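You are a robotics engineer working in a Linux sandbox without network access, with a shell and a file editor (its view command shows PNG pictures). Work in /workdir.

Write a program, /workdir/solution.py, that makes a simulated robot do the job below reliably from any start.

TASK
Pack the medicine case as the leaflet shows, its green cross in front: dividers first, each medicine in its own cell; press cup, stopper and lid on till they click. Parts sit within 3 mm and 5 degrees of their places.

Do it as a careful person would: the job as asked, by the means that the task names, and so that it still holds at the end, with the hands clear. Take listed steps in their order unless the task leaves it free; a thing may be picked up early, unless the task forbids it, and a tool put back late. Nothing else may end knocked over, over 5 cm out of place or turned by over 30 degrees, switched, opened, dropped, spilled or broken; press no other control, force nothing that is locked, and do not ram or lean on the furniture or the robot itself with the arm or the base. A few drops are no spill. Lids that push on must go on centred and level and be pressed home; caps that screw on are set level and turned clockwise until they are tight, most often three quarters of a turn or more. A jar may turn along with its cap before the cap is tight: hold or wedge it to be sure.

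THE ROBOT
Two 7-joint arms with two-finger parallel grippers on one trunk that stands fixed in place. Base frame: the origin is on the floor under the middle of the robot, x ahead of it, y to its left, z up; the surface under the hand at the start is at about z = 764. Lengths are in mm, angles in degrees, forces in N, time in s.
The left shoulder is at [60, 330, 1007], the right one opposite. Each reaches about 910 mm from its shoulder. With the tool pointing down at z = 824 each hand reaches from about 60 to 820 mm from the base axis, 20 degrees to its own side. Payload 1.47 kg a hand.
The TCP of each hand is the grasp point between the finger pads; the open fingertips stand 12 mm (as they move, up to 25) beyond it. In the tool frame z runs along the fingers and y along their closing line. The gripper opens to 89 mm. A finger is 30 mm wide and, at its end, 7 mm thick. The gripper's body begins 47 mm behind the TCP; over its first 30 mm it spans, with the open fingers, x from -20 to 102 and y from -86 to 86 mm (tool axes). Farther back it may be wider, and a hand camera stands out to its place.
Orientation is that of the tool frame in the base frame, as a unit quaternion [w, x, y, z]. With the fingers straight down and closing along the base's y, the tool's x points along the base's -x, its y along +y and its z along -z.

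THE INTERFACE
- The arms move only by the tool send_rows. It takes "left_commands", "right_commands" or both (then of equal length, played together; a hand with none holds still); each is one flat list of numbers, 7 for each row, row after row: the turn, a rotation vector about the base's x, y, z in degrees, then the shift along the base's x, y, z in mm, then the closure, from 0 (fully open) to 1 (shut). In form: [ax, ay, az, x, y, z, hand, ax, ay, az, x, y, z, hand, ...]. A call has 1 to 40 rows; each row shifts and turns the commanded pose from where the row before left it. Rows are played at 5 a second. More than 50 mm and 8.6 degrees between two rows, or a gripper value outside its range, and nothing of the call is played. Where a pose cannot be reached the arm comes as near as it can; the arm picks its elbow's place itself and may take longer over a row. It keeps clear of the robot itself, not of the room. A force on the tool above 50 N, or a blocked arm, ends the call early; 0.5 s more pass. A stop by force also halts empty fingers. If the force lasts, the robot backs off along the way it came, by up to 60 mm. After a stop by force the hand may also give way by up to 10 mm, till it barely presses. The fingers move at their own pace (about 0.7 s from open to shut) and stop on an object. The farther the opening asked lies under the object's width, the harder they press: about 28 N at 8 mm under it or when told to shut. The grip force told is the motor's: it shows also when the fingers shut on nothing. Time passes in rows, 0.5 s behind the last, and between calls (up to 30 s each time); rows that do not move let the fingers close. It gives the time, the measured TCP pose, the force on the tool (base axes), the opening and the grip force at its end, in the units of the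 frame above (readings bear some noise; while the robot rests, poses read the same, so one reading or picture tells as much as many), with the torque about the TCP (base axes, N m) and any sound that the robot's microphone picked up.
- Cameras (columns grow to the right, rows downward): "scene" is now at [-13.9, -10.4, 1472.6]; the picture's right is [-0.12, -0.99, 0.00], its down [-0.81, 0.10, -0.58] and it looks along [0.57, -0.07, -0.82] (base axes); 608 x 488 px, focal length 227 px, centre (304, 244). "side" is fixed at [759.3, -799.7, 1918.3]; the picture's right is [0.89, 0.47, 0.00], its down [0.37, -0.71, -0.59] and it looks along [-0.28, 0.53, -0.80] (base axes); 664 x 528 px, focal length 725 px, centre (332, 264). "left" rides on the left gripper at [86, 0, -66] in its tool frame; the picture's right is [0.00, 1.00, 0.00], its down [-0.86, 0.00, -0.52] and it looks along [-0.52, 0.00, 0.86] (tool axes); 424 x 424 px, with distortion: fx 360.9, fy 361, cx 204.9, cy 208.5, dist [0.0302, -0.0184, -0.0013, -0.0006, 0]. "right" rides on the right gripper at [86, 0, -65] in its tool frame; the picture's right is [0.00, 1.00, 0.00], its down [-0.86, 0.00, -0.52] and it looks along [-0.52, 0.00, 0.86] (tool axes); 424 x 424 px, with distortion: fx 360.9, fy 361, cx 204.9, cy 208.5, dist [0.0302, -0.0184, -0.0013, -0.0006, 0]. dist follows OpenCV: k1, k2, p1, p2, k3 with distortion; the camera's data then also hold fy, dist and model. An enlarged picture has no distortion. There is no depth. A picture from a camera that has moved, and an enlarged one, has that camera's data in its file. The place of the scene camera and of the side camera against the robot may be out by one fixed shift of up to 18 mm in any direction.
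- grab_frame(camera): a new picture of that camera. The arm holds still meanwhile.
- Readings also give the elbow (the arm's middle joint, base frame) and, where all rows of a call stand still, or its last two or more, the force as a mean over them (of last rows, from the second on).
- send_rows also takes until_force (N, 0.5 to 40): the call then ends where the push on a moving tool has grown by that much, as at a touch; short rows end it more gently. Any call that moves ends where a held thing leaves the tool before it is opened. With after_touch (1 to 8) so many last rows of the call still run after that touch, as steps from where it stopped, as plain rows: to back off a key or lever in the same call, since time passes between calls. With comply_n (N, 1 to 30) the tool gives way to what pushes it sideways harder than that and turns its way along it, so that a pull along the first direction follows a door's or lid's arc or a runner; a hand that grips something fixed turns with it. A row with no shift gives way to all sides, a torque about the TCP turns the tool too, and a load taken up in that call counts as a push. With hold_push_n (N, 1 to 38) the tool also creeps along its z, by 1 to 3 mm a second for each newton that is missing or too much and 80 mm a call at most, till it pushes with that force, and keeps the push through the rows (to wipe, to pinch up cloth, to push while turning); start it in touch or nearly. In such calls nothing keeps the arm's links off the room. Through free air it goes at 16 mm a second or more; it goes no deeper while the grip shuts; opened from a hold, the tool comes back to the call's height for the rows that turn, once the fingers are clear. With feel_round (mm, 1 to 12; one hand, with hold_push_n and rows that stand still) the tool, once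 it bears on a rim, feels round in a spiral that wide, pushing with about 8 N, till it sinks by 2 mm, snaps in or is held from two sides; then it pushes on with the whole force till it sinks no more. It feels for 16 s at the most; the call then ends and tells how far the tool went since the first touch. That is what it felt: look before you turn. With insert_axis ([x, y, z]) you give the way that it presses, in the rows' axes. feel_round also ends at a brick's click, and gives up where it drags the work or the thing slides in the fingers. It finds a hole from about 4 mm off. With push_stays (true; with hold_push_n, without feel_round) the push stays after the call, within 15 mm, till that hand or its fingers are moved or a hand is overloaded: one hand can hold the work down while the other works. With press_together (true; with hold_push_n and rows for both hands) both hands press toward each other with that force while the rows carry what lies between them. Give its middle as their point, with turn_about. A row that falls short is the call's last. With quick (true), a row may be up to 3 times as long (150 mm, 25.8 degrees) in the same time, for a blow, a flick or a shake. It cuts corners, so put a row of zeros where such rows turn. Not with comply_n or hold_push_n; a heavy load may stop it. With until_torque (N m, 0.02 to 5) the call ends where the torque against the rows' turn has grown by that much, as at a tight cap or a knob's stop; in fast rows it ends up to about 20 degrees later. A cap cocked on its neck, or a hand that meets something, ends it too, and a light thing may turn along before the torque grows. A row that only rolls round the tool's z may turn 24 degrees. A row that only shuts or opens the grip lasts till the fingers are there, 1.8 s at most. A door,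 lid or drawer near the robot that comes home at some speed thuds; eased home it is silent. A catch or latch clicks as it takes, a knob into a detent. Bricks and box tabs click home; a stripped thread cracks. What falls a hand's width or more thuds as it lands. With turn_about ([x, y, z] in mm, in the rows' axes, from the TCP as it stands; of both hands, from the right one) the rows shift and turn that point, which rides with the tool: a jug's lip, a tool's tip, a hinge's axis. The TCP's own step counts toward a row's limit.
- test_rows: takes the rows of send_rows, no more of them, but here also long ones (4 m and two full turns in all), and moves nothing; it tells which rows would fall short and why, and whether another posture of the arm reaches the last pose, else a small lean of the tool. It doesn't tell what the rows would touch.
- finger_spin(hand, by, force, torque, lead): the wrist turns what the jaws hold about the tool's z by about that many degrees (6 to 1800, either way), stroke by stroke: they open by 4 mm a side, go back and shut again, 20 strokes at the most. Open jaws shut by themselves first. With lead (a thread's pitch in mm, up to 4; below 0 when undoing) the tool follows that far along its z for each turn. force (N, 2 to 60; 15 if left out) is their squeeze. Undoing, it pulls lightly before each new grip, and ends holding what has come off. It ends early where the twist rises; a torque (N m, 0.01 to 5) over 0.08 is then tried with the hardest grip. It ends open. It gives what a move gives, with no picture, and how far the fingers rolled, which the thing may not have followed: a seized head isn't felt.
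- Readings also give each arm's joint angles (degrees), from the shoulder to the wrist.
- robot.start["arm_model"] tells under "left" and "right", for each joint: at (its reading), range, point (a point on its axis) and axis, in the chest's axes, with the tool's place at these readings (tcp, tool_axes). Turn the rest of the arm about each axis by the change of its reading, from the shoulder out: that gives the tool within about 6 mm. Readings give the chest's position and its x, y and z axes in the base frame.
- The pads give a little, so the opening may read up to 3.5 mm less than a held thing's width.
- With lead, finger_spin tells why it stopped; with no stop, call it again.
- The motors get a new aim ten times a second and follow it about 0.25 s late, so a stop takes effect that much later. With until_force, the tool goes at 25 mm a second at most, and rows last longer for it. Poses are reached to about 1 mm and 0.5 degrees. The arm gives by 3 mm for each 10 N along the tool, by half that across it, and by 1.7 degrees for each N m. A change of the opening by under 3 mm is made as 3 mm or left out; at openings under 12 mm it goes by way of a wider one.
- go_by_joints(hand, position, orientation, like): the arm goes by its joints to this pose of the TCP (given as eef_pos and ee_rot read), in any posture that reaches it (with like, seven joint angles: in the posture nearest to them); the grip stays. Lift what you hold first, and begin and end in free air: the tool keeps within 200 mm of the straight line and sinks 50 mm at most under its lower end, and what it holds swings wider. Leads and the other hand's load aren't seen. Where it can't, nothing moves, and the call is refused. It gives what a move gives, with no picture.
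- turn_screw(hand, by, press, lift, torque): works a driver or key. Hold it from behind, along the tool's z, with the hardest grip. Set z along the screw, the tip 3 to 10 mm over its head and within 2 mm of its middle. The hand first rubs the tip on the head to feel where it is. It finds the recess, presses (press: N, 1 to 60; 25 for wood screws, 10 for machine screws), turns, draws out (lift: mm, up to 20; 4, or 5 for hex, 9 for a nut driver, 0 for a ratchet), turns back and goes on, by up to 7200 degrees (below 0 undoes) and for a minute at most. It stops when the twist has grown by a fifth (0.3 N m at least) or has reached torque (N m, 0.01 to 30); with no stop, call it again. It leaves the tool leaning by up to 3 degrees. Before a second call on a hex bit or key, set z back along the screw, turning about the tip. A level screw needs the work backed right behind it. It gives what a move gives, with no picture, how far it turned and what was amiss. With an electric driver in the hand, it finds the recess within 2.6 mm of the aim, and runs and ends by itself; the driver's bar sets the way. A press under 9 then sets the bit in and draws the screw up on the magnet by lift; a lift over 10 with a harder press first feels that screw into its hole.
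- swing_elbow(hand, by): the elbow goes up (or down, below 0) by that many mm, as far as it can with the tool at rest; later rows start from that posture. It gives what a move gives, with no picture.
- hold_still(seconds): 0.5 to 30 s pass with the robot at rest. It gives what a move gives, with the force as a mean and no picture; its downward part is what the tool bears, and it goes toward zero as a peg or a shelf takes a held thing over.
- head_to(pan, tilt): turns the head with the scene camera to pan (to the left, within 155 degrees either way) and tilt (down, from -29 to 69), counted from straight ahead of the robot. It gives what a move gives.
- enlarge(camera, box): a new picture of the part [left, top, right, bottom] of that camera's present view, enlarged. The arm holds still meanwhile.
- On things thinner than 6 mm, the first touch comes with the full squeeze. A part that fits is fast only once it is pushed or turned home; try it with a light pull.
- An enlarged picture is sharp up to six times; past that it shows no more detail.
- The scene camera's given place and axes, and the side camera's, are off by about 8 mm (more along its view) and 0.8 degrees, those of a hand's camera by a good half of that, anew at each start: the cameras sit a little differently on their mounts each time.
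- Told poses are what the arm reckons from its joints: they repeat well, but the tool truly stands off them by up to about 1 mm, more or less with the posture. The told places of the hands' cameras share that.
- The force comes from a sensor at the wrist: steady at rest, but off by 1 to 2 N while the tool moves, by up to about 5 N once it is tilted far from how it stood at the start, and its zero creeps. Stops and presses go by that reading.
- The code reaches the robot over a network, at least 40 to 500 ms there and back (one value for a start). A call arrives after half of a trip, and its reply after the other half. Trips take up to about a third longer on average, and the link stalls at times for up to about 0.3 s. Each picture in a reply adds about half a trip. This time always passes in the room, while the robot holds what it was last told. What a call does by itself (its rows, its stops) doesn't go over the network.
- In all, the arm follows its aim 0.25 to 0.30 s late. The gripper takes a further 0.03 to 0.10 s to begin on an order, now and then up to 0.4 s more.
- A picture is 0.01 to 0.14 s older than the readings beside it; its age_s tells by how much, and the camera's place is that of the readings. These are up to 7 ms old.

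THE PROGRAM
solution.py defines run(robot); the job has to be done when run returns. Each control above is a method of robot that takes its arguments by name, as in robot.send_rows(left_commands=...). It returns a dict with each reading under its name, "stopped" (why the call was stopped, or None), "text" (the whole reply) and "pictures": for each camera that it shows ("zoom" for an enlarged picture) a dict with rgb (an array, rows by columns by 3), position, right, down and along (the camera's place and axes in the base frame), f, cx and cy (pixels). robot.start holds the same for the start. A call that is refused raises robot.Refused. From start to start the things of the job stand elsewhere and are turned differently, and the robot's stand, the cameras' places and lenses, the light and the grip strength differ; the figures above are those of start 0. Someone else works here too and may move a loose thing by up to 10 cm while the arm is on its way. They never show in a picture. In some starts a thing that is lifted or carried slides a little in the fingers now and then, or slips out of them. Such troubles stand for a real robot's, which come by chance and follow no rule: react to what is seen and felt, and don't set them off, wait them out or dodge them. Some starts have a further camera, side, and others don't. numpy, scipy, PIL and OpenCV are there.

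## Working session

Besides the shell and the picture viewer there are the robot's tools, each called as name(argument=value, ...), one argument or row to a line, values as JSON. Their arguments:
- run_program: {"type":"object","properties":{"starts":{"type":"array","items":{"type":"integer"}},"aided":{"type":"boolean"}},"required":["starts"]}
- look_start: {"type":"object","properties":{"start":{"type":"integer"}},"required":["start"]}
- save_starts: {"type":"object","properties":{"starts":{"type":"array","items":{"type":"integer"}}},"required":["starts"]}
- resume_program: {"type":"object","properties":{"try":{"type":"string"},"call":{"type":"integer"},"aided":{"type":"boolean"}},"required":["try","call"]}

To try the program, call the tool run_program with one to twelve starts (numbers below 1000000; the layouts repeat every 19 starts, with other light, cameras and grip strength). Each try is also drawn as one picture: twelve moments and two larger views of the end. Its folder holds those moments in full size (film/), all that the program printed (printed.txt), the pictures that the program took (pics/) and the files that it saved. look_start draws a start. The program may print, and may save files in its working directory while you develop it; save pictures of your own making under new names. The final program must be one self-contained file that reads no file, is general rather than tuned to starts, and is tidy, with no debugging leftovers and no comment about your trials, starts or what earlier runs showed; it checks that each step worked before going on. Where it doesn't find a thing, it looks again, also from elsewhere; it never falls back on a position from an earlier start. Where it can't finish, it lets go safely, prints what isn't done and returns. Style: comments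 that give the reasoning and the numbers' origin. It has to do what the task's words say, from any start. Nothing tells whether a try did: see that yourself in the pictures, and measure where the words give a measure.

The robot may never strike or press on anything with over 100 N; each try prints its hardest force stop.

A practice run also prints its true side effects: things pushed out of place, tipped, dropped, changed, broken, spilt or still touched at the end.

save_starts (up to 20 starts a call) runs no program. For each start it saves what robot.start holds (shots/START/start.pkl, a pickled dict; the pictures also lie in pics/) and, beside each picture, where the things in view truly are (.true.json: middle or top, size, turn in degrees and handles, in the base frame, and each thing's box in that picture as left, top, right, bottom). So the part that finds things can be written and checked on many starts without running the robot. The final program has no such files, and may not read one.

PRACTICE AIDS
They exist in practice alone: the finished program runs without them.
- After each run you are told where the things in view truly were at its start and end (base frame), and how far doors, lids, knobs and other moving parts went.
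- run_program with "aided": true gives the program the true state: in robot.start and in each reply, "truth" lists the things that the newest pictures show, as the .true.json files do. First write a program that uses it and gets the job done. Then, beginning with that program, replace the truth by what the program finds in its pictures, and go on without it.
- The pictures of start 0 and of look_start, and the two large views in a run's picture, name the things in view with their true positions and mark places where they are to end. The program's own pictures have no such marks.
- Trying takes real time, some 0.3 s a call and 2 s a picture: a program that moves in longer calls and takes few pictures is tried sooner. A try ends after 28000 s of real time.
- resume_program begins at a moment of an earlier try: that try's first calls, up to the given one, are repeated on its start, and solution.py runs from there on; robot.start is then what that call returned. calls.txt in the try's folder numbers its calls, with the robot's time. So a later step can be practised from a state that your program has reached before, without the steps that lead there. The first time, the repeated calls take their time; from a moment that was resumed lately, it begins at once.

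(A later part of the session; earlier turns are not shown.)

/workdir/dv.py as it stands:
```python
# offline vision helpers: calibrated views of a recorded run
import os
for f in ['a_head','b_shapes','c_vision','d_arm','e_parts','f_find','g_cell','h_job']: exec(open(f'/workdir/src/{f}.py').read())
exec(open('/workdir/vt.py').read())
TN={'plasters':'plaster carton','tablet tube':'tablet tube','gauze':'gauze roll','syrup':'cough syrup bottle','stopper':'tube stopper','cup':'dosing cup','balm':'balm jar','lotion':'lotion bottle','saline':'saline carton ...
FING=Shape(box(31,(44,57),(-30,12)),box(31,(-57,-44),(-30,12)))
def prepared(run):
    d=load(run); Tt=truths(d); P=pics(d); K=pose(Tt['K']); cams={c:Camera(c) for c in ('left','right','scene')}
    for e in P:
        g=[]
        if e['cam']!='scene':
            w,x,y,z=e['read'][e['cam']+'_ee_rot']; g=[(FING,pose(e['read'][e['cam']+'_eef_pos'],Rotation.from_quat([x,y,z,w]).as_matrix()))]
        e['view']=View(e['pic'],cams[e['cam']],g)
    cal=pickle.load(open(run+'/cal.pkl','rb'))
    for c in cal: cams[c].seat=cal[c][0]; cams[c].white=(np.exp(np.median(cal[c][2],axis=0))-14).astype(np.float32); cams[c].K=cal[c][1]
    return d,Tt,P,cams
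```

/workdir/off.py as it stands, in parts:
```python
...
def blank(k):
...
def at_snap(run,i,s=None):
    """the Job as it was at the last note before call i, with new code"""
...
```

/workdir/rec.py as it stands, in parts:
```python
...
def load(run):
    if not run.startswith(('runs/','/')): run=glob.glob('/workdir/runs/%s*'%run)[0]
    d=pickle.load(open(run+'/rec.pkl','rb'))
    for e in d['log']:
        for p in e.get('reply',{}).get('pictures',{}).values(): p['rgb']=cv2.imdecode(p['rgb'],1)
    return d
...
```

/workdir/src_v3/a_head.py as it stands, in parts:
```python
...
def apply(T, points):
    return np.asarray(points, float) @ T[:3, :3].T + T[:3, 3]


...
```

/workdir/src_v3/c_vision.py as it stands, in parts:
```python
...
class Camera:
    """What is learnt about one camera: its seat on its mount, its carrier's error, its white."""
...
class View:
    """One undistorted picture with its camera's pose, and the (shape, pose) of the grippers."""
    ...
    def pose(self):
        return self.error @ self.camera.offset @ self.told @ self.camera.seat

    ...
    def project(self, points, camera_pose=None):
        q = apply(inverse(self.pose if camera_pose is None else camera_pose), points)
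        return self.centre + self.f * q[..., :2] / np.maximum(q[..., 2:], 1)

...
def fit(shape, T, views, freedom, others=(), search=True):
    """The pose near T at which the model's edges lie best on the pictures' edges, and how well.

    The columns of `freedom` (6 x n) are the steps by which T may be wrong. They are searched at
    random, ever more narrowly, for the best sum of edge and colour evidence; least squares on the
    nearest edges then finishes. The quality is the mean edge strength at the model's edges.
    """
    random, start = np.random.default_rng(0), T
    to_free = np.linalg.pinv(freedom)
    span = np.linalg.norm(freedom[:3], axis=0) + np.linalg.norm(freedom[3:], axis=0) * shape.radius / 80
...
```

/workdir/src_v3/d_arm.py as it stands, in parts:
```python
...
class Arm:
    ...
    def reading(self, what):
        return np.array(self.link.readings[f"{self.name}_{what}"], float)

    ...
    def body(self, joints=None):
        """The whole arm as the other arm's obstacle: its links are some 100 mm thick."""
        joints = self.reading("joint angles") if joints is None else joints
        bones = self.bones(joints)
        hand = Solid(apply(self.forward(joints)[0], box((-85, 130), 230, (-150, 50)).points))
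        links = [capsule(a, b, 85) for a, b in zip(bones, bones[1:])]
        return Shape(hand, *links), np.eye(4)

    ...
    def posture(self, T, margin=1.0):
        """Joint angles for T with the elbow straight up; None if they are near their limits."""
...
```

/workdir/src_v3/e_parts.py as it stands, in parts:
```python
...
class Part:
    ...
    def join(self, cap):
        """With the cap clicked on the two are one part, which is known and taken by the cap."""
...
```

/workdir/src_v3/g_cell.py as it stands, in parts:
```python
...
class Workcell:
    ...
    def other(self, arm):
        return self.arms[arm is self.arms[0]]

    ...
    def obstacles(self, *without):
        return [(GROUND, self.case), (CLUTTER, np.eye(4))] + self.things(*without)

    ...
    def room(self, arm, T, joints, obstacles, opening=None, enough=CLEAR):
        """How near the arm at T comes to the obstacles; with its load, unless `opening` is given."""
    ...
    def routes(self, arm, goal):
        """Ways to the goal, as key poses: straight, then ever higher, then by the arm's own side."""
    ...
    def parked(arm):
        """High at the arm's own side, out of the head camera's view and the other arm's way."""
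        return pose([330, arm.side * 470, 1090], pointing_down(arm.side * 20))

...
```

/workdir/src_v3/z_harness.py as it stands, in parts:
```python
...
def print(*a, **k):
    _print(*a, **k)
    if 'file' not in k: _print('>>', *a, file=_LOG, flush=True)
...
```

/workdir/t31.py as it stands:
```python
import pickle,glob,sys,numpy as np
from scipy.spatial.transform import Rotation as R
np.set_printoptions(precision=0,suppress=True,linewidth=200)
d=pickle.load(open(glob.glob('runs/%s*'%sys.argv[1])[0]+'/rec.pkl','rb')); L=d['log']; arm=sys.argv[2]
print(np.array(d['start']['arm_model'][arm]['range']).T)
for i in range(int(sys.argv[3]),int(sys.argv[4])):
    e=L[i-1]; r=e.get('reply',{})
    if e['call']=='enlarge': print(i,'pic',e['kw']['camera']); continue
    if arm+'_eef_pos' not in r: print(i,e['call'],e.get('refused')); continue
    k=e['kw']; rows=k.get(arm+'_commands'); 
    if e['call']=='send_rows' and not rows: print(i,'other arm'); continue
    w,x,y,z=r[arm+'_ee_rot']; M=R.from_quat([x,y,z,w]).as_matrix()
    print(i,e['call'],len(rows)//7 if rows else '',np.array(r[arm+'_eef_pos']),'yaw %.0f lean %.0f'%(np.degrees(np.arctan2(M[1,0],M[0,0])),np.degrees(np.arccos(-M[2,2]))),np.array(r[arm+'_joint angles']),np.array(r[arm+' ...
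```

```bash
cd /workdir && python3 t31.py 017_start71 right 388 404 | cut -c1-200; python3 t31.py 017_start67 left 232 256 | cut -c1-200; grep -n "stock gauze\|measure gauze" runs/017_start67/log.txt | cut -c1-150
cat > t46.py <<'E'
exec(open('off.py').read())
np.set_printoptions(precision=1,suppress=True,linewidth=200)
J=at_snap(sys.argv[1],int(sys.argv[2])); arm=J.arms[int(sys.argv[3])]
for e in J.d['log'][:int(sys.argv[2])]: J.link.readings.update(e.get('reply',{}))
for a in J.arms: a.aim=a.pose; a.asked=a.opening
ob=J.obstacles(); j=arm.posture(arm.aim,margin=0); print('posture',j,'true',arm.reading('joint angles'))
j=arm.reading('joint angles') if j is None else j
print('room',J.room(arm,arm.aim,j,ob,enough=60),J.room(arm,arm.aim,j,[J.other(arm).body()],enough=60), arm.opening)
goal=J.parked(arm)
for keys in J.routes(arm,goal):
    P=[arm.posture(T,margin=0) for T in keys]
    print([T[2,3].round() for T in keys],[p is not None for p in P])
for p in J.parts: print(p.name,None if p.pose is None else p.pose[:3,3],p.packed)
E
python3 t46.py 017_start71 402 1
```

```text
[[-175. -116. -175.   -3. -175.  -95. -175.]
 [ 175.  118.  175.  181.  175.  178.  175.]]
388 other arm
389 other arm
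390 other arm
391 other arm
392 pic left
393 go_by_joints  [ 330. -469. 1090.] yaw -20 lean 0 [-27. -34.  -0. 127.  -0.  86.  -7.] [ -47. -277. 1280.] F [0. 0. 0.] w 88.9 t 682.0  []
394 go_by_joints  [ 330. -469. 1090.] yaw -20 lean 0 [-26. -34.  -0. 127.  -0.  86.  -7.] [ -47. -277. 1280.] F [ 0.  0. -0.] w 88.9 t 683.5  []
395 pic left
396 go_by_joints  [ 471. -441. 1039.] yaw -18 lean 1 [-16. -10.   1. 115.   0.  76.   2.] [  63. -330. 1305.] F [ 0.  0. -0.] w 88.9 t 687.6  []
397 go_by_joints  [ 591. -359.  938.] yaw -15 lean 2 [ -4.  15.   0. 103.   0.  64.  12.] [ 184. -337. 1277.] F [-0.  0. -0.] w 88.9 t 689.8  []
398 pic right
399 send_rows 1 [ 591. -357.  936.] yaw -15 lean 2 [ -3.  15.   0. 103.   0.  64.  12.] [ 185. -337. 1277.] F [-0.  0.  0.] w 88.9 t 693.0  []
400 pic right
401 send_rows 1 [ 591. -358.  936.] yaw -15 lean 2 [ -3.  15.   0. 103.   0.  64.  12.] [ 185. -337. 1277.] F [-0.  0.  0.] w 88.9 t 695.3  []
402 pic right
403 send_rows 1 [ 591. -358.  936.] yaw -15 lean 2 [ -3.  15.   0. 103.   0.  64.  12.] [ 185. -337. 1277.] F [-0.  1.  0.] w 88.9 t 697.6  []
[[-175. -116. -175.   -3. -175.  -95. -175.]
 [ 175.  118.  175.  181.  175.  178.  175.]]
232 pic left
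233 go_by_joints  [ 481.  270. 1006.] yaw 120 lean 12 [  4. -18.   2. 132.   8.  56. 122.] [  21.  331. 1302.] F [0. 0. 0.] w 88.5 t 388.3  []
234 go_by_joints  [498. 482. 921.] yaw 120 lean 2 [ -8.   2. -12. 123.   3.  55.  98.] [ 117.  349. 1299.] F [0. 0. 0.] w 88.5 t 390.5  []
235 pic left
236 go_by_joints  [535. 423. 886.] yaw 111 lean 32 [  5.  26.  -8.  97. -19.  82. 119.] [ 236.  320. 1247.] F [-0. -0.  1.] w 88.5 t 393.3  []
237 go_by_joints  [571. 355. 879.] yaw 120 lean 64 [ 18.  51.  -2.  71. -39. 108. 141.] [ 308.  252. 1152.] F [-0. -1.  1.] w 88.5 t 394.8  []
238 pic left
239 go_by_joints  [563. 419. 871.] yaw 69 lean 35 [  0.  38.  -2.  81. -17.  92.  73.] [ 281.  332. 1207.] F [-0. -0.  1.] w 88.5 t 398.4  []
240 go_by_joints  [577. 480. 911.] yaw 30 lean 13 [-18.  26.   1.  90.   2.  77.  12.] [ 227.  384. 1247.] F [-0.  0.  0.] w 88.5 t 400.5  []
241 pic left
242 go_by_joints  [528. 450. 922.] yaw -59 lean 2 [-20.   6.   6. 118.  -3.  57. -71.] [ 137.  352. 1294.] F [0. 0. 0.] w 88.5 t 403.5  []
243 go_by_joints  [460. 412. 911.] yaw -150 lean 13 [  -7.  -15.   -3.  146.   -9.   37. -154.] [  34.  330. 1304.] F [0. 0. 0.] w 88.5 t 406.1  []
244 pic left
245 go_by_joints  [347. 409. 968.] yaw -144 lean 10 [  -8.  -43.   -4.  155.   -8.   59. -152.] [-102.  311. 1256.] F [0. 0. 0.] w 88.5 t 411.8  []
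246 go_by_joints  [234. 389. 973.] yaw -139 lean 6 [ -14.  -71.   -1.  164.   -3.   82. -153.] [-193.  267. 1151.] F [0. 0. 0.] w 88.5 t 413.3  []
247 go_by_joints it found no way there; nothing moved
248 send_rows 4 [209. 382. 968.] yaw -138 lean 5 [ -14.  -79.   -1.  166.   -3.   88. -153.] [-209.  263. 1116.] F [0. 0. 0.] w 88.5 t 414.6  ["row 2 (row 2: the arm would meet the robot's body; short
249 go_by_joints it found no way there; nothing moved
250 send_rows 4 [209. 382. 968.] yaw -138 lean 5 [ -14.  -78.   -1.  166.   -3.   88. -153.] [-208.  263. 1117.] F [0. 0. 0.] w 88.5 t 415.7  ["row 1 (row 1: the arm would meet the robot's body; short
251 go_by_joints it found no way there; nothing moved
252 send_rows 40 [197. 386. 964.] yaw -96 lean 4 [ -26.  -81.    4.  167.    3.   90. -121.] [-191.  202. 1104.] F [0. 0. 0.] w 88.5 t 417.9  ["row 6 (row 6: the arm would meet the robot's body; short
253 send_rows 2 [197. 386. 964.] yaw -96 lean 4 [ -26.  -81.    4.  167.    3.   90. -121.] [-191.  202. 1104.] F [0. 0. 0.] w 88.5 t 418.9  ["row 1 (row 1: the arm would meet the robot's body; short 
254 go_by_joints it found no way there; nothing moved
255 send_rows 4 [197. 386. 964.] yaw -96 lean 4 [ -26.  -81.    4.  167.    3.   90. -121.] [-191.  202. 1104.] F [0. 0. 0.] w 88.5 t 420.3  ["row 1 (row 1: the arm would meet the robot's body; short 
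26:c58 t97 stock gauze at [488.5 447.8 779.1] tilt 82.8 e0.55 c0.64 s0.4
91:c244 t406 measure gauze at [482.2 446.  785.2] tilt 90.1 e0.22 c0.24 s4.0 False
92:c244 t406 stock gauze at [178.5 396.2 772.1] tilt 12.7 e0.48 c0.53 s0.7
posture [ -3.1  14.6   0.  103.3   0.4  64.   11.6] true [ -3.4  14.6   0.3 103.3   0.4  64.1  11.6]
room 60.0 36.012751627472085 88.9
[np.float64(936.0), np.float64(1090.0)] [True, True]
[np.float64(936.0), np.float64(952.0), np.float64(1090.0), np.float64(1090.0)] [True, True, True, True]
[np.float64(936.0), np.float64(977.0), np.float64(1090.0), np.float64(1090.0)] [True, True, True, True]
[np.float64(936.0), np.float64(1012.0), np.float64(1090.0), np.float64(1090.0)] [True, True, True, True]
[np.float64(936.0), np.float64(1082.0), np.float64(1090.0), np.float64(1090.0)] [True, True, True, True]
[np.float64(936.0), np.float64(977.0), np.float64(977.0), np.float64(1090.0), np.float64(1090.0)] [True, True, True, True, True]
[np.float64(936.0), np.float64(1012.0), np.float64(1012.0), np.float64(1090.0), np.float64(1090.0)] [True, True, True, True, True]
[np.float64(936.0), np.float64(1082.0), np.float64(1082.0), np.float64(1090.0), np.float64(1090.0)] [True, True, True, True, True]
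long divider [580.2 -41.  776. ] True
short divider 1 [577.8 -91.6 776.2] True
short divider 2 [578.3 -40.5 775.7] True
short divider 3 [580.8  10.4 776.1] True
plasters [ 606.7 -116.   776.6] True
tablet tube [607.5 -66.2 777.3] True
gauze [608.  -16.6 776.5] True
syrup [608.9  34.7 776.2] False
stopper None True
cup None True
balm [ 549.6 -347.5  770.9] False
lotion [ 472.2 -436.6  770.5] False
saline [ 484.6 -128.7  782.8] False
eye drops [ 457.  -353.5  778.8] False
lid [735.9 -40.6 770.5] False
```

```bash
cd /workdir && cat >> t46.py <<'E'
for arm in J.arms:
    obstacles=J.obstacles()+[J.other(arm).body()]; goal=J.parked(arm); print(arm.name,arm.aim[:3,3],arm.reading('joint angles'))
    for keys in J.routes(arm,goal):
        P=[arm.posture(T,margin=0) for T in keys]
        if P[0] is None: P[0]=arm.reading('joint angles')
        if any(p is None for p in P): print('no posture'); continue
        way=sum([arm.way(*l) for l in zip(P,P[1:],keys[1:])],[])
        print('  ',round(J.room(arm,keys[0],P[0],obstacles)),[round(J.room(arm,T,j,obstacles)) for T,j in way][:14], [round(J.room(arm,T,j,obstacles[-1:])) for T,j in way][:6])
E
sed -i '/^for p in J.parts/d;/^for keys in J.routes(arm,goal):$/,/print(\[T\[2,3\]/d' t46.py; python3 t46.py 017_start71 402 1;  python3 t46.py 017_start76 630 1
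```

```text
posture [ -3.1  14.6   0.  103.3   0.4  64.   11.6] true [ -3.4  14.6   0.3 103.3   0.4  64.1  11.6]
room 60.0 36.012751627472085 88.9
left [553.3 -62.1 915.5] [ 59.1  62.6  -2.3  46.4 -53.4 104.6 119.7]
   15 [2, -17, 15, 15, 15, 15, 15, 15, 15, 15, 15, 15, 15, 15] [2, -17, 15, 15, 15, 15]
   15 [15, 3, -17, 15, 15, 15, 15, 15, 15, 15, 15, 15, 15, 15] [15, 3, -17, 15, 15, 15]
   15 [15, 15, 3, -11, 15, 15, 15, 15, 15, 15, 15, 15, 15, 15] [15, 15, 3, -11, 15, 15]
   15 [15, 12, 5, -9, 15, 15, 15, 15, 15, 15, 15, 15, 15, 15] [15, 12, 5, -9, 15, 15]
   15 [15, 10, -9, 13, 15, 15, 15, 15, 15, 15, 15, 15, 15, 15] [15, 10, -9, 13, 15, 15]
   15 [15, 9, -9, -17, -23, 12, 15, 15, 15, 15, 15, 15, 15, 15] [15, 9, -9, -17, -23, 12]
   15 [15, 12, 15, 9, 3, 15, 15, 15, 15, 15, 15, 15, 15, 15] [15, 12, 15, 9, 3, 15]
   15 [15, 10, -9, 9, 15, 15, 15, 15, 15, 15, 15, 15, 15, 15] [15, 10, -9, 9, 15, 15]
   15 [15, 9, -9, -17, -23, 0, 15, 15, 15, 15, 15, 15, 15, 15] [15, 9, -9, -17, -23, 0]
right [ 590.5 -357.9  936.3] [ -3.4  14.6   0.3 103.3   0.4  64.1  11.6]
   15 [15, 15, 15, 15, 15, 15, 15, 15, 15, 15] [15, 15, 15, 15, 15, 15]
   15 [15, 15, 15, 15, 15, 15, 15, 15, 15, 15, 15, 15] [15, 15, 15, 15, 15, 15]
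   15 [15, 15, 15, 15, 15, 15, 15, 15, 15, 15, 15, 15] [15, 15, 15, 15, 15, 15]
   15 [15, 15, 15, 15, 15, 15, 15, 15, 15, 15, 15, 15, 15] [15, 15, 15, 15, 15, 15]
   15 [15, 15, 15, 15, 15, 15, 15, 15, 15, 15, 15, 15, 15, 15] [15, 15, 15, 15, 15, 15]
   15 [15, 15, 15, -5, -32, -64, -75, -75, -74, -70, -42, -11, 15, 15] [15, 15, 15, -5, -32, -64]
   15 [15, 15, 15, 15, 4, -28, -61, -75, -76, -75, -55, -30, -2, 15] [15, 15, 15, 15, 4, -28]
   15 [15, 15, 15, 15, 15, 15, 15, 5, -11, -28, -45, -57, -32, -5] [15, 15, 15, 15, 15, 15]
posture [ 12.8  -5.7   0.  128.2   1.3  59.2  27.2] true [ 11.6  -5.7   1.2 128.1   1.5  59.3  27. ]
room 60.0 19.579156346633738 88.9
left [402.4 -10.6 915.7] [ 68.3  33.6  -1.2  93.7 -46.   99.1 139.7]
   -12 [0, -10, -31, -43, -9, 15, 15, 15, 15, 15, 15, 15, 15, 15] [0, -10, -31, -43, -9, 15]
   -12 [-12, -1, -11, -32, -31, 2, 15, 15, 15, 15, 15, 15, 15, 15] [-12, -1, -11, -32, -31, 2]
   -12 [-12, -12, 1, -9, -30, -12, 5, 15, 15, 15, 15, 15, 15, 15] [-12, -12, 1, -9, -30, -12]
   -12 [-12, -11, -11, -7, -10, 7, 15, 15, 15, 15, 15, 15, 15, 15] [-12, -11, -11, -7, -10, 7]
   -12 [-13, -13, -19, -24, -11, 5, 15, 15, 15, 15, 15, 15, 15, 15] [-13, -13, -19, -24, -11, 5]
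   -12 [-15, -17, -24, -48, -55, -43, -15, 15, 15, 15, 15, 15, 15, 15] [-15, -17, -24, -48, -55, -43]
   -12 [-12, -11, -3, -1, 3, -6, -2, 9, 15, 15, 15, 15, 15, 15] [-12, -11, -3, -1, 3, -6]
   -12 [-13, -13, -19, -23, -12, 1, 15, 15, 15, 15, 15, 15, 15, 15] [-13, -13, -19, -23, -12, 1]
   -12 [-15, -17, -24, -48, -55, -45, -27, 3, 15, 15, 15, 15, 15, 15] [-15, -17, -24, -48, -55, -45]
right [ 471.2 -232.7  936.6] [ 11.6  -5.7   1.2 128.1   1.5  59.3  27. ]
   15 [15, 15, 15, 15, 15, 15, 15, 15, 15, 15] [15, 15, 15, 15, 15, 15]
   15 [15, 15, 15, 15, 15, 15, 15, 15, 15, 15, 15] [15, 15, 15, 15, 15, 15]
   15 [15, 15, 15, 15, 15, 15, 15, 15, 15, 15, 15, 15] [15, 15, 15, 15, 15, 15]
   15 [15, 15, 15, 15, 15, 15, 15, 15, 15, 15, 15, 15, 15] [15, 15, 15, 15, 15, 15]
   15 [15, 15, 15, 15, 15, 15, 15, 15, 15, 15, 15, 15, 15, 15] [15, 15, 15, 15, 15, 15]
   15 [15, 15, 9, 11, -1, -8, 12, 15, 15, 15, 15, 15, 15, 15] [15, 15, 9, 11, -1, -8]
   15 [15, 15, 15, 12, 15, 13, -5, 12, 15, 15, 15, 15, 15, 15] [15, 15, 15, 12, 15, 13]
   15 [15, 15, 15, 15, 15, 15, 15, 13, 15, 15, 15, 15, 15, 15] [15, 15, 15, 15, 15, 15]
```

```bash
cd /workdir && cat > t47.py <<'E'
# farthest excursions of the hands, in the case's frame, with unexpected forces
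exec(open('off.py').read())
np.set_printoptions(precision=0,suppress=True,linewidth=200)
for run in sorted(glob.glob('runs/%s*'%sys.argv[1])):
    d=load(run); K=d['snaps'][-1]['case'][:3,3]; out=[]
    for i,e in enumerate(d['log'],1):
        r=e.get('reply',{})
        if e['call']!='enlarge' and 'left_eef_pos' in r:
            n=e['kw'].get('hand') or ('left' if 'left_commands' in e['kw'] else 'right')
            p=np.array(r[n+'_eef_pos']); rel=p-K
            if (abs(rel[1])>520 and p[2]<1040): out.append('c%d%s%s'%(i,n[0],rel))
    print(run[-2:],K,' '.join(out)[:700])
E
python3 t47.py 017; ls runs/017_start69; python3 - <<'E'
import json,glob
seen={}
for k in range(19):
    T={}
    for f in glob.glob(f'/workdir/shots/{k}/**/*.true.json',recursive=True):
        j=json.load(open(f)); j=j['things'] if isinstance(j,dict) and 'things' in j else j
        for t in j: T[t['name']+str(round(t['centre'][1]/300))]=t
    ld=[t for t in T.values() if t['name']=='long divider'][0]; K=[a-b for a,b in zip(ld['centre'],[105,290,17])]
    for t in T.values():
        rel=tuple(round(a-b) for a,b in zip(t['centre'],K))
        if abs(rel[1])>520 or abs(rel[0])>330 or 'board' in t['name']: seen.setdefault((t['name'],rel,str(t.get('size')),t.get('yaw')),[]).append(k)
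for k,v in sorted(seen.items()): print(k,v)
E
```

```text
58 [481. -90. 771.] c461l[-13. 567. 133.] c468l[-78. 566. 125.] c492l[240. 601.  90.] c494l[262. 666. 123.] c495l[273. 682. 132.] c496l[297. 663. 136.] c498l[290. 597. 110.] c500l[315. 606.  61.] c501l[287. 622.  59.] c502l[214. 646.  90.] c504l[237. 676. 180.] c626l[-44. 549. 131.] c628l[-97. 556. 131.] c632l[-91. 524. 215.] c645l[-132.  550.   95.] c647l[-105.  536.   96.] c648l[-31. 555. 129.] c677l[206. 561. 122.] c683l[205. 681. 131.] c685l[246. 677.  81.] c686l[240. 675.  56.] c687l[190. 673.  61.] c688l[120. 666.  89.] c690l[119. 665. 155.] c691l[227. 623. 116.] c692l[269. 604. 103.] c693l[262. 615. 115.] c694l[225. 640. 155.] c695l[225. 641. 110.] c697l[198. 663. 108.] c698l[151. 661. 110.] c700l[196. 6
60 [579. 110. 772.] c4r[-110. -754.  246.]
62 [431. -92. 772.] c398l[223. 564. 133.] c400l[165. 560. 126.] c402l[210. 541. 214.] c415l[227. 545.  89.] c417l[184. 600.  77.] c418l[174. 657. 131.] c422l[232. 657. 131.] c424l[200. 650. 123.] c425l[148. 587. 109.] c427l[194. 661. 199.] c435l[243. 612. 260.] c436l[327. 691. 204.] c437l[338. 688. 124.] c439l[380. 694. 124.] c440l[381. 668. 124.] c459l[-116.  528.  135.] c461l[-63. 521. 135.] c467l[-35. 685. 134.] c469l[-35. 686. 203.] c473l[ 72. 581. 224.] c474l[ 78. 684. 204.] c475l[ 78. 684. 100.] c477l[ 63. 664. 100.] c479l[ 19. 683. 102.] c480l[-27. 660. 122.] c482l[-35. 699. 199.] c487l[ 48. 528. 132.] c489l[101. 535. 133.] c504l[ 53. 560.  89.] c506l[ 96. 524. 104.] c507l[124. 523. 106.] c508l[166. 559.
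63 [580.  59. 772.] c236r[-122. -536.   83.] c241r[-133. -540.   79.] c523r[ -13. -549.  142.]
64 [480.  59. 772.] 
66 [477. -42. 771.] 
67 [428. -89. 771.] c234l[ 70. 571. 150.] c240l[149. 569. 140.] c242l[ 99. 540. 151.]
69 [581. -90. 772.] c210l[ 24. 574. 128.] c212l[ 56. 674. 167.] c213l[ 70. 697. 165.] c214l[118. 662. 176.] c218l[-13. 593. 159.] c220l[-83. 594. 140.] c221l[-106.  562.  138.] c227l[-50. 528. 253.] c231l[ 98. 607. 179.] c232l[ 98. 672. 183.] c233l[102. 656. 159.] c234l[134. 596. 161.] c238l[141. 605. 162.] c240l[131. 539. 107.] c247l[ 46. 532. 180.] c248l[ 46. 533. 120.] c250l[157. 539.  96.] c251l[196. 551. 120.] c252l[170. 567. 167.] c256l[213. 555. 204.] c257l[165. 544. 137.] c258l[ 70. 534. 120.] c260l[148. 578.  89.] c261l[182. 609.  88.] c262l[176. 621. 111.] c263l[141. 626. 151.] c265l[143. 550. 193.] c272l[-73. 523. 100.] c273l[-47. 603. 153.] c275l[ 26. 557. 141.] c277l[-33. 558. 154.] c278l[-119.  55
71 [580. -41. 772.] 
73 [630.   9. 772.] c474r[ -44. -538.  142.] c483r[ -37. -522.   96.] c500r[-135. -522.   95.] c501r[-221. -555.   45.]
74 [531.  60. 772.] c491r[ -16. -521.  154.]
76 [430.   9. 772.] c391l[ 57. 557. 150.] c395l[136. 535. 150.] c397l[130. 557. 150.] c413l[276. 537. 146.] c419l[268. 525. 110.] c420l[208. 532. 121.] c421l[135. 531. 156.] c422l[136. 530. 103.] c424l[161. 582. 191.]
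calls.txt
film
film.png
log.txt
pics
printed.txt
rec.pkl
solution.py
('yellow t-shirt', (-18, -810, 14), 'None', None) [3, 6]
```

View /workdir/runs/017_start69/film.png

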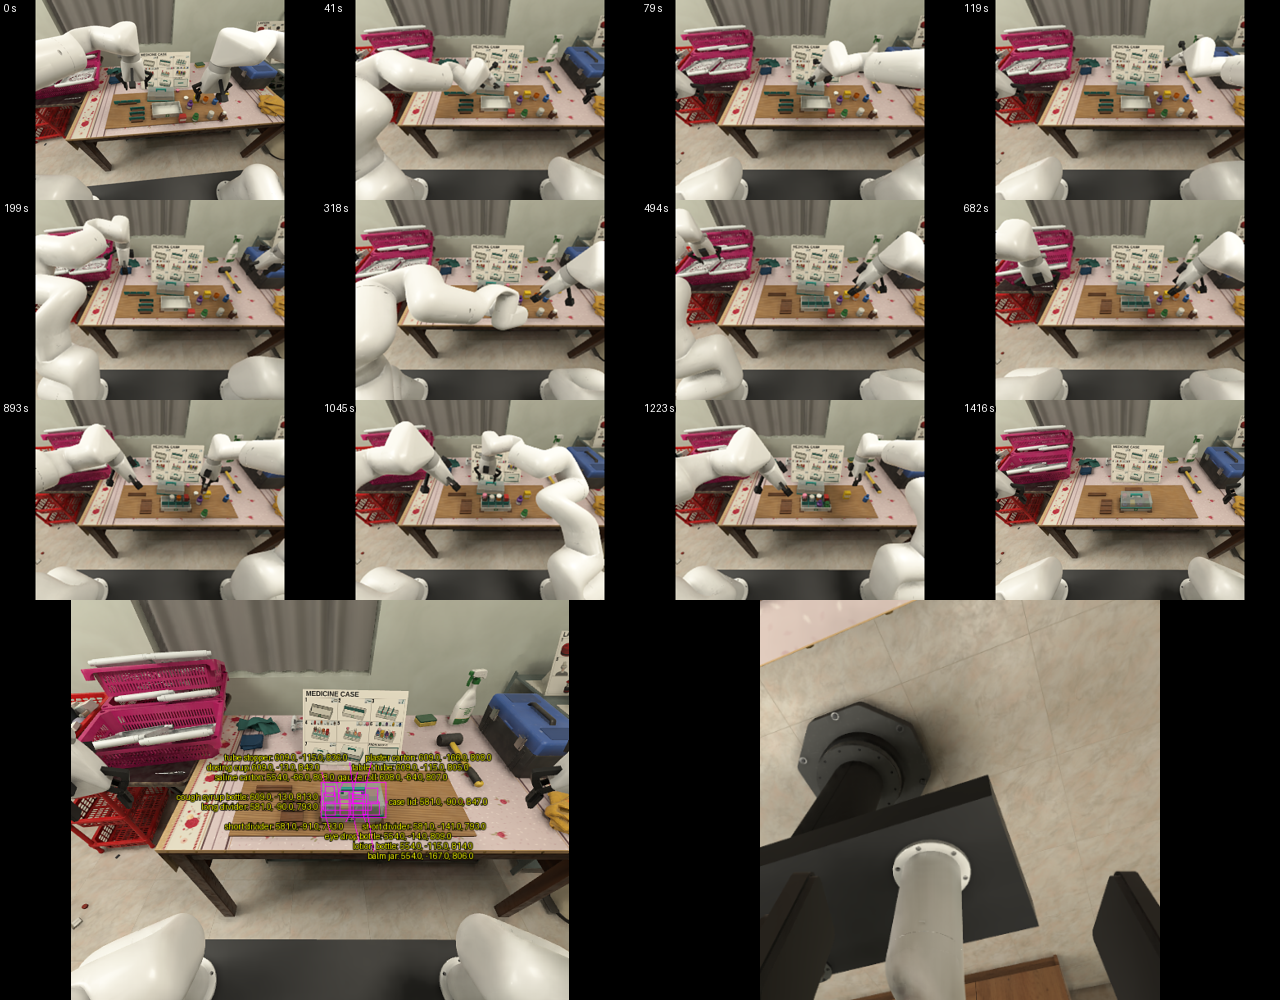

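```bash
cd /workdir && cat > t48.py <<'E'
exec(open('off.py').read())
ims=[]
for k in (12,3):
    J=blank(k); K=J.case; st=J.link.robot.start
    for cam in st['pictures']:
        if cam in('scene','side'):
            v=View(st['pictures'][cam],Camera(cam)); s=2 if cam=='side' else 2.2
            im=cv2.resize(st['pictures'][cam]['rgb'],None,fx=s,fy=s,interpolation=cv2.INTER_CUBIC)
            for y in range(-800,801,100):
                P=(v.project(apply(K,[[x,y,-8] for x in (-200,600)]))+.5)*s; cv2.line(im,tuple(P[0].astype(int)),tuple(P[1].astype(int)),(255,255,0),1); cv2.putText(im,str(y),tuple(P[0].astype(int)+[-15,14]),0,.45,(0,0,255),1)
            for x in range(-200,601,100):
                P=(v.project(apply(K,[[x,y,-8] for y in (-800,800)]))+.5)*s; cv2.line(im,tuple(P[0].astype(int)),tuple(P[1].astype(int)),(0,255,255),1); cv2.putText(im,str(x),tuple(P[1].astype(int)+[-35,0]),0,.45,(0,0,255),1)
            cv2.imwrite(f'v/g{k}{cam}.png',im[...,::-1] if cam=='side' else im[80:720,:,::-1]); print(k,cam,K[:3,3])
E
python3 t48.py
```

```text
12 scene [580. -90. 772.]
12 side [580. -90. 772.]
3 scene [580. 110. 772.]
3 side [580. 110. 772.]
```

View /workdir/v/g12side.png

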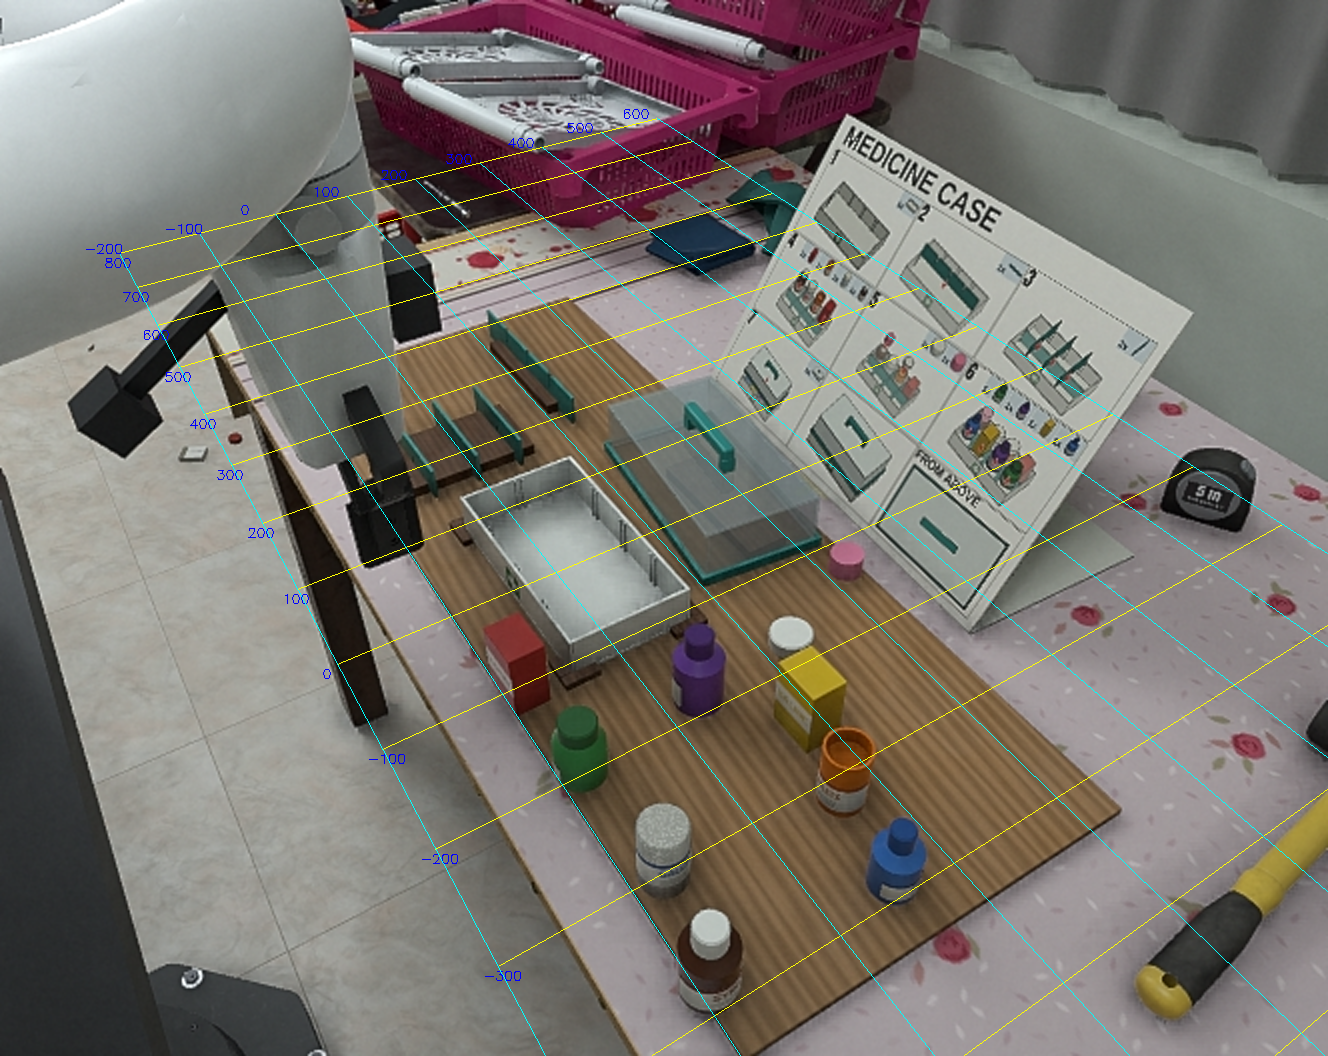

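View /workdir/v/g12scene.png

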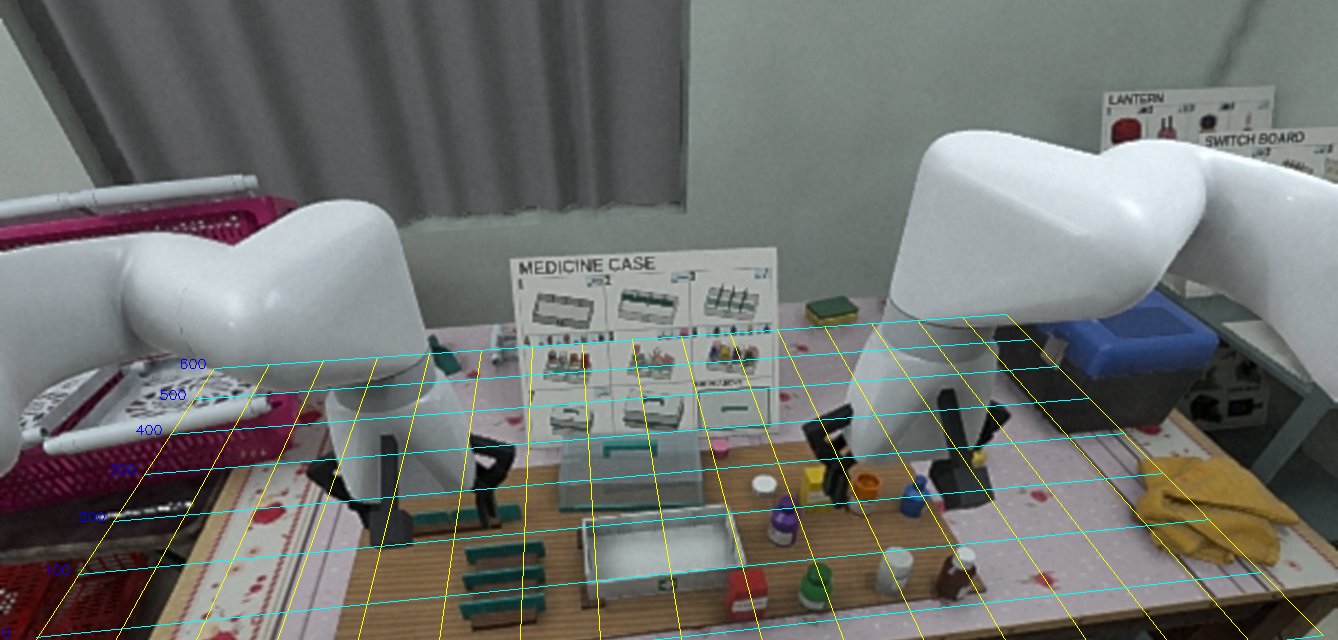

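```bash
cd /workdir && for s in 76 64 74 66; do echo == $s; grep -v calib runs/017_start$s/log.txt | grep -m14 "divider" | cut -c1-170; done; for s in 58 73 63 62; do echo == $s; grep -m1 -B7 -A5 ">> short" runs/017_start$s/log.txt | cut -c1-170; done
```

```text
== 76
c54 t96 stock long divider at [535.7 300.5 772. ] tilt 0.0 e0.78 c0.51 s1.4
c58 t125 measure long divider at [521.  302.1 775.6] tilt 25.8 e0.70 c0.37 s1.3 True
c58 t125 stock short divider 1 at [460.4 219.9 772.1] tilt 0.0 e0.70 c0.36 s2.0
c58 t125 off long divider [ 97.6 292.2  -2.3] 25.8
>> long divider: there is no way to take the long divider
c63 t147 measure long divider at [536.3 290.  781.4] tilt 7.0 e0.81 c0.37 s1.5 True
c63 t147 off long divider [105.2 282.1   5.1] 7.0
c63 t147 plan long divider left 0.9 3 True False 7
c68 t168 hover long divider at [536.5 291.9 781.2] tilt 7.0 e0.75 c0.46 s0.6
c71 t174 closed long divider False 3.2 25.5 [-0.1  0.7  0.7  0.1  0.1 -0.1]
c80 t185 held long divider at [430.8  21.1 828.3] tilt 6.9 e0.78 c0.65 s1.4 [10.7  0.2  8.5  1.2  6.8 -0. ]
c83 t191 held long divider at [430.8  10.3 816.9] tilt 0.2 e0.79 c0.63 s1.4 [ 0.3  0.  -0.3 -0.1  0.   0.1]
c85 t198 down long divider 0.1 [0.  0.  0.4] [ 0.2  0.2  0.1  0.  -0.2 -0. ]
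c90 t203 inspect long divider at [431.6   9.6 776.4] tilt 0.0 e0.74 c0.52 s1.0
== 64
c56 t86 stock long divider at [588.6 349.7 773.7] tilt 6.3 e0.69 c0.68 s1.4
c56 t86 stock short divider 1 at [466.7 269.5 773.5] tilt 2.4 e0.72 c0.62 s1.2
c56 t86 stock short divider 2 at [419.5 271.9 773.4] tilt 3.3 e0.68 c0.58 s1.3
c56 t86 stock short divider 3 at [510.  269.2 775.1] tilt 0.0 e0.59 c0.44 s1.6
c61 t119 measure long divider at [572.5 348.3 772. ] tilt 20.4 e0.63 c0.43 s1.3 True
c61 t119 off long divider [ 98.  288.5  -5.3] 20.3
>> long divider: there is no way to take the long divider
c65 t139 measure long divider at [585.8 350.  771.7] tilt 0.0 e0.66 c0.57 s1.3 True
c65 t139 off long divider [105.3 289.9  -4.5] 0.1
c65 t139 plan long divider left 1.6 3 True False 0
c67 t145 hover long divider at [585.7 350.8 772.1] tilt 0.0 e0.72 c0.43 s0.5
c70 t150 closed long divider False 2.8 24.3 [ 0.1 -0.6  0.  -0.   0.2 -0. ]
c78 t162 held long divider at [481.5  60.8 836.6] tilt 0.2 e0.65 c0.59 s0.9 [ 0.4  1.  -0.3 -0.3 -0.1 -0.2]
c81 t164 held long divider at [480.8  59.8 815.2] tilt 1.0 e0.65 c0.66 s1.2 [ 0.2  0.3  0.6 -0.8 -0.1  0.1]
== 74
c58 t90 stock long divider at [638.9 351.3 773.5] tilt 5.9 e0.70 c0.61 s1.4
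c58 t90 stock short divider 1 at [470.3 271.2 774.2] tilt 2.0 e0.83 c0.65 s1.3
c58 t90 stock short divider 2 at [518.3 270.7 773.5] tilt 4.0 e0.81 c0.69 s1.2
c58 t90 stock short divider 3 at [560.7 270.7 774. ] tilt 0.0 e0.67 c0.42 s1.5
c63 t123 measure long divider at [624.6 338.3 774.5] tilt 19.1 e0.70 c0.45 s1.3 True
c63 t123 off long divider [ 99.8 277.5  -1.9] 19.1
c63 t123 plan long divider left 8.2 3 True False 19
c65 t135 hover long divider at [624.7 338.8 774.5] tilt 19.1 e0.77 c0.38 s0.5
c68 t140 closed long divider False 5.6 26.6 [ 1.2 -0.1  1.4  0.2 -0.9 -0.2]
>> long divider: the fingers did not get hold of the long divider
c75 t153 measure long divider at [636.6 350.9 771.7] tilt 9.4 e0.72 c0.65 s1.4 True
c75 t153 off long divider [103.5 290.2  -3.9] 9.4
c75 t153 plan long divider left 3.5 3 True False 9
c77 t177 hover long divider at [636.7 351.  771.5] tilt 9.4 e0.76 c0.48 s0.5
== 66
c60 t112 stock long divider at [586.  248.9 775.6] tilt 1.3 e0.78 c0.49 s1.4
c60 t112 stock short divider 1 at [505.5 170.4 772.1] tilt 8.2 e0.70 c0.51 s1.8
c60 t112 stock short divider 2 at [464.7 168.1 773. ] tilt 1.9 e0.70 c0.35 s1.6
c64 t140 measure long divider at [575.8 249.8 775.3] tilt 17.9 e0.73 c0.46 s1.3 True
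c64 t140 off long divider [100.9 290.7  -1.6] 17.9
c64 t140 plan long divider left 6.9 3 True False 18
c66 t155 hover long divider at [575.7 251.6 775.1] tilt 17.9 e0.69 c0.40 s0.4
c69 t162 closed long divider False 5.3 26.5 [ 1.2 -0.   1.9  0.1 -0.7  0.2]
>> long divider: the fingers did not get hold of the long divider
c76 t174 measure long divider at [581.9 249.2 771.4] tilt 0.0 e0.77 c0.49 s1.3 True
c76 t174 stock short divider 2 at [402.1 130.  772.2] tilt 0.0 e0.87 c0.41 s0.2
c76 t174 stock short divider 3 at [465.1 170.5 771.2] tilt 4.8 e0.79 c0.48 s1.1
c76 t174 off long divider [101.8 290.2  -4.7] 0.3
c76 t174 plan long divider left 1.9 3 True False 0
== 58
c89 t173 off long divider [0.3 0.2 0.1] 0.2
c93 t179 measure short divider 1 at [458.  115.2 788. ] tilt 33.9 e0.66 c0.46 s2.0 True
c93 t179 stock short divider 3 at [420.7 119.8 770.3] tilt 1.0 e0.52 c0.33 s2.0
c93 t179 off short divider 1 [-15.8 262.9  10.1] 90.0
c93 t179 plan short divider 1 left 9.0 3 True False 29
c95 t194 hover short divider 1 at [457.9 116.9 787.8] tilt 33.9 e0.59 c0.38 s0.7
c98 t199 closed short divider 1 False 0.0 22.7 [-0.2  0.8  0.5 -0.  -0.1 -0.1]
>> short divider 1: the fingers did not get hold of the short divider 1
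c110 t217 measure short divider 1 at [466.6 117.7 786.5] tilt 17.0 e0.74 c0.53 s1.9 True
c110 t217 stock tablet tube at [ 375.7 -181.4  771.6] tilt 0.0 e0.75 c0.47 s0.4
c110 t217 off short divider 1 [-14.5 264.   10.7] 91.0
c110 t217 plan short divider 1 left 0.8 3 True False 7
c114 t234 hover short divider 1 at [466.8 120.7 786.4] tilt 17.0 e0.62 c0.50 s0.9
== 73
c89 t182 inspect long divider at [630.8   8.8 775.7] tilt 0.0 e0.69 c0.49 s1.0
c89 t182 off long divider [-0.1 -0.2 -0.2] 0.1
c93 t189 measure short divider 1 at [603.9 216.1 777.4] tilt 23.6 e0.69 c0.43 s1.5 True
c93 t189 off short divider 1 [-19.9 256.9   0. ] 92.1
c93 t189 plan short divider 1 left 9.8 3 True False 24
c95 t203 hover short divider 1 at [604.  216.  777.3] tilt 23.6 e0.79 c0.46 s0.7
c98 t209 closed short divider 1 False 5.9 26.9 [ 1.7  0.1  1.1  0.  -0.8  0.4]
>> short divider 1: the fingers did not get hold of the short divider 1
c107 t221 measure short divider 1 at [616.7 207.1 785.6] tilt 24.1 e0.73 c0.62 s1.8 True
c107 t221 off short divider 1 [-16.3 255.4   8.1] 91.2
c107 t221 plan short divider 1 left 1.8 3 True False 15
c110 t241 hover short divider 1 at [616.8 207.  785.6] tilt 24.1 e0.70 c0.60 s0.7
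c113 t247 closed short divider 1 False 0.0 22.2 [-0.1  0.1 -0.3  0.2 -0.   0.1]
== 63
c85 t175 down long divider -0.3 [-0.2  0.2  1. ] [ 0.4  0.3 -0.3  0.1 -0.2  0. ]
c90 t179 inspect long divider at [580.   59.5 776.1] tilt 0.0 e0.65 c0.68 s1.3
c90 t179 off long divider [ 0.4 -0.1  0.1] 0.0
c94 t186 measure short divider 1 at [507.8 273.4 780.1] tilt 29.0 e0.64 c0.49 s1.6 True
c94 t186 off short divider 1 [-65.1 259.7   2. ] 90.1
c94 t186 plan short divider 1 left 7.6 3 True False 29
c96 t202 hover short divider 1 at [507.8 276.3 780. ] tilt 29.0 e0.61 c0.53 s1.0
>> short divider 1: the short divider 1 is not where it was
c104 t212 measure short divider 1 at [519.9 265.8 775.9] tilt 2.4 e0.64 c0.47 s1.6 True
c104 t212 off short divider 1 [-60.1 256.4  -0.1] 89.7
c104 t212 plan short divider 1 left 0.3 3 True False 2
c109 t230 hover short divider 1 at [520.3 270.2 776. ] tilt 2.4 e0.47 c0.45 s0.8
>> short divider 1: the short divider 1 is not where it was
== 62
c90 t194 inspect long divider at [430.  -90.2 773.9] tilt 0.0 e0.54 c0.60 s1.2
c90 t194 off long divider [ 0.7  0.3 -1.3] 0.1
c94 t201 measure short divider 1 at [445.9 123.6 776.5] tilt 25.8 e0.61 c0.39 s1.5 True
c94 t201 stock short divider 3 at [369.7 118.8 770.7] tilt 0.0 e0.47 c0.37 s2.0
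c94 t201 off short divider 1 [ 24.2 264.8  -0.3] 92.8
c94 t201 plan short divider 1 left 11.2 3 True False 26
c96 t218 hover short divider 1 at [446.9 129.1 776.5] tilt 25.8 e0.72 c0.43 s0.6
>> short divider 1: the short divider 1 is not where it was
c105 t232 measure short divider 1 at [460.8 113.4 794.6] tilt 21.0 e0.61 c0.54 s2.0 True
c105 t232 off short divider 1 [ 30.7 260.6  18.3] 91.4
c105 t232 plan short divider 1 left 1.0 3 True False 11
c107 t247 hover short divider 1 at [460.7 114.9 794.6] tilt 21.0 e0.34 c0.39 s0.9
c110 t253 closed short divider 1 False 3.2 25.4 [-0.2  0.1  0.7  0.  -0.1  0.1]
```

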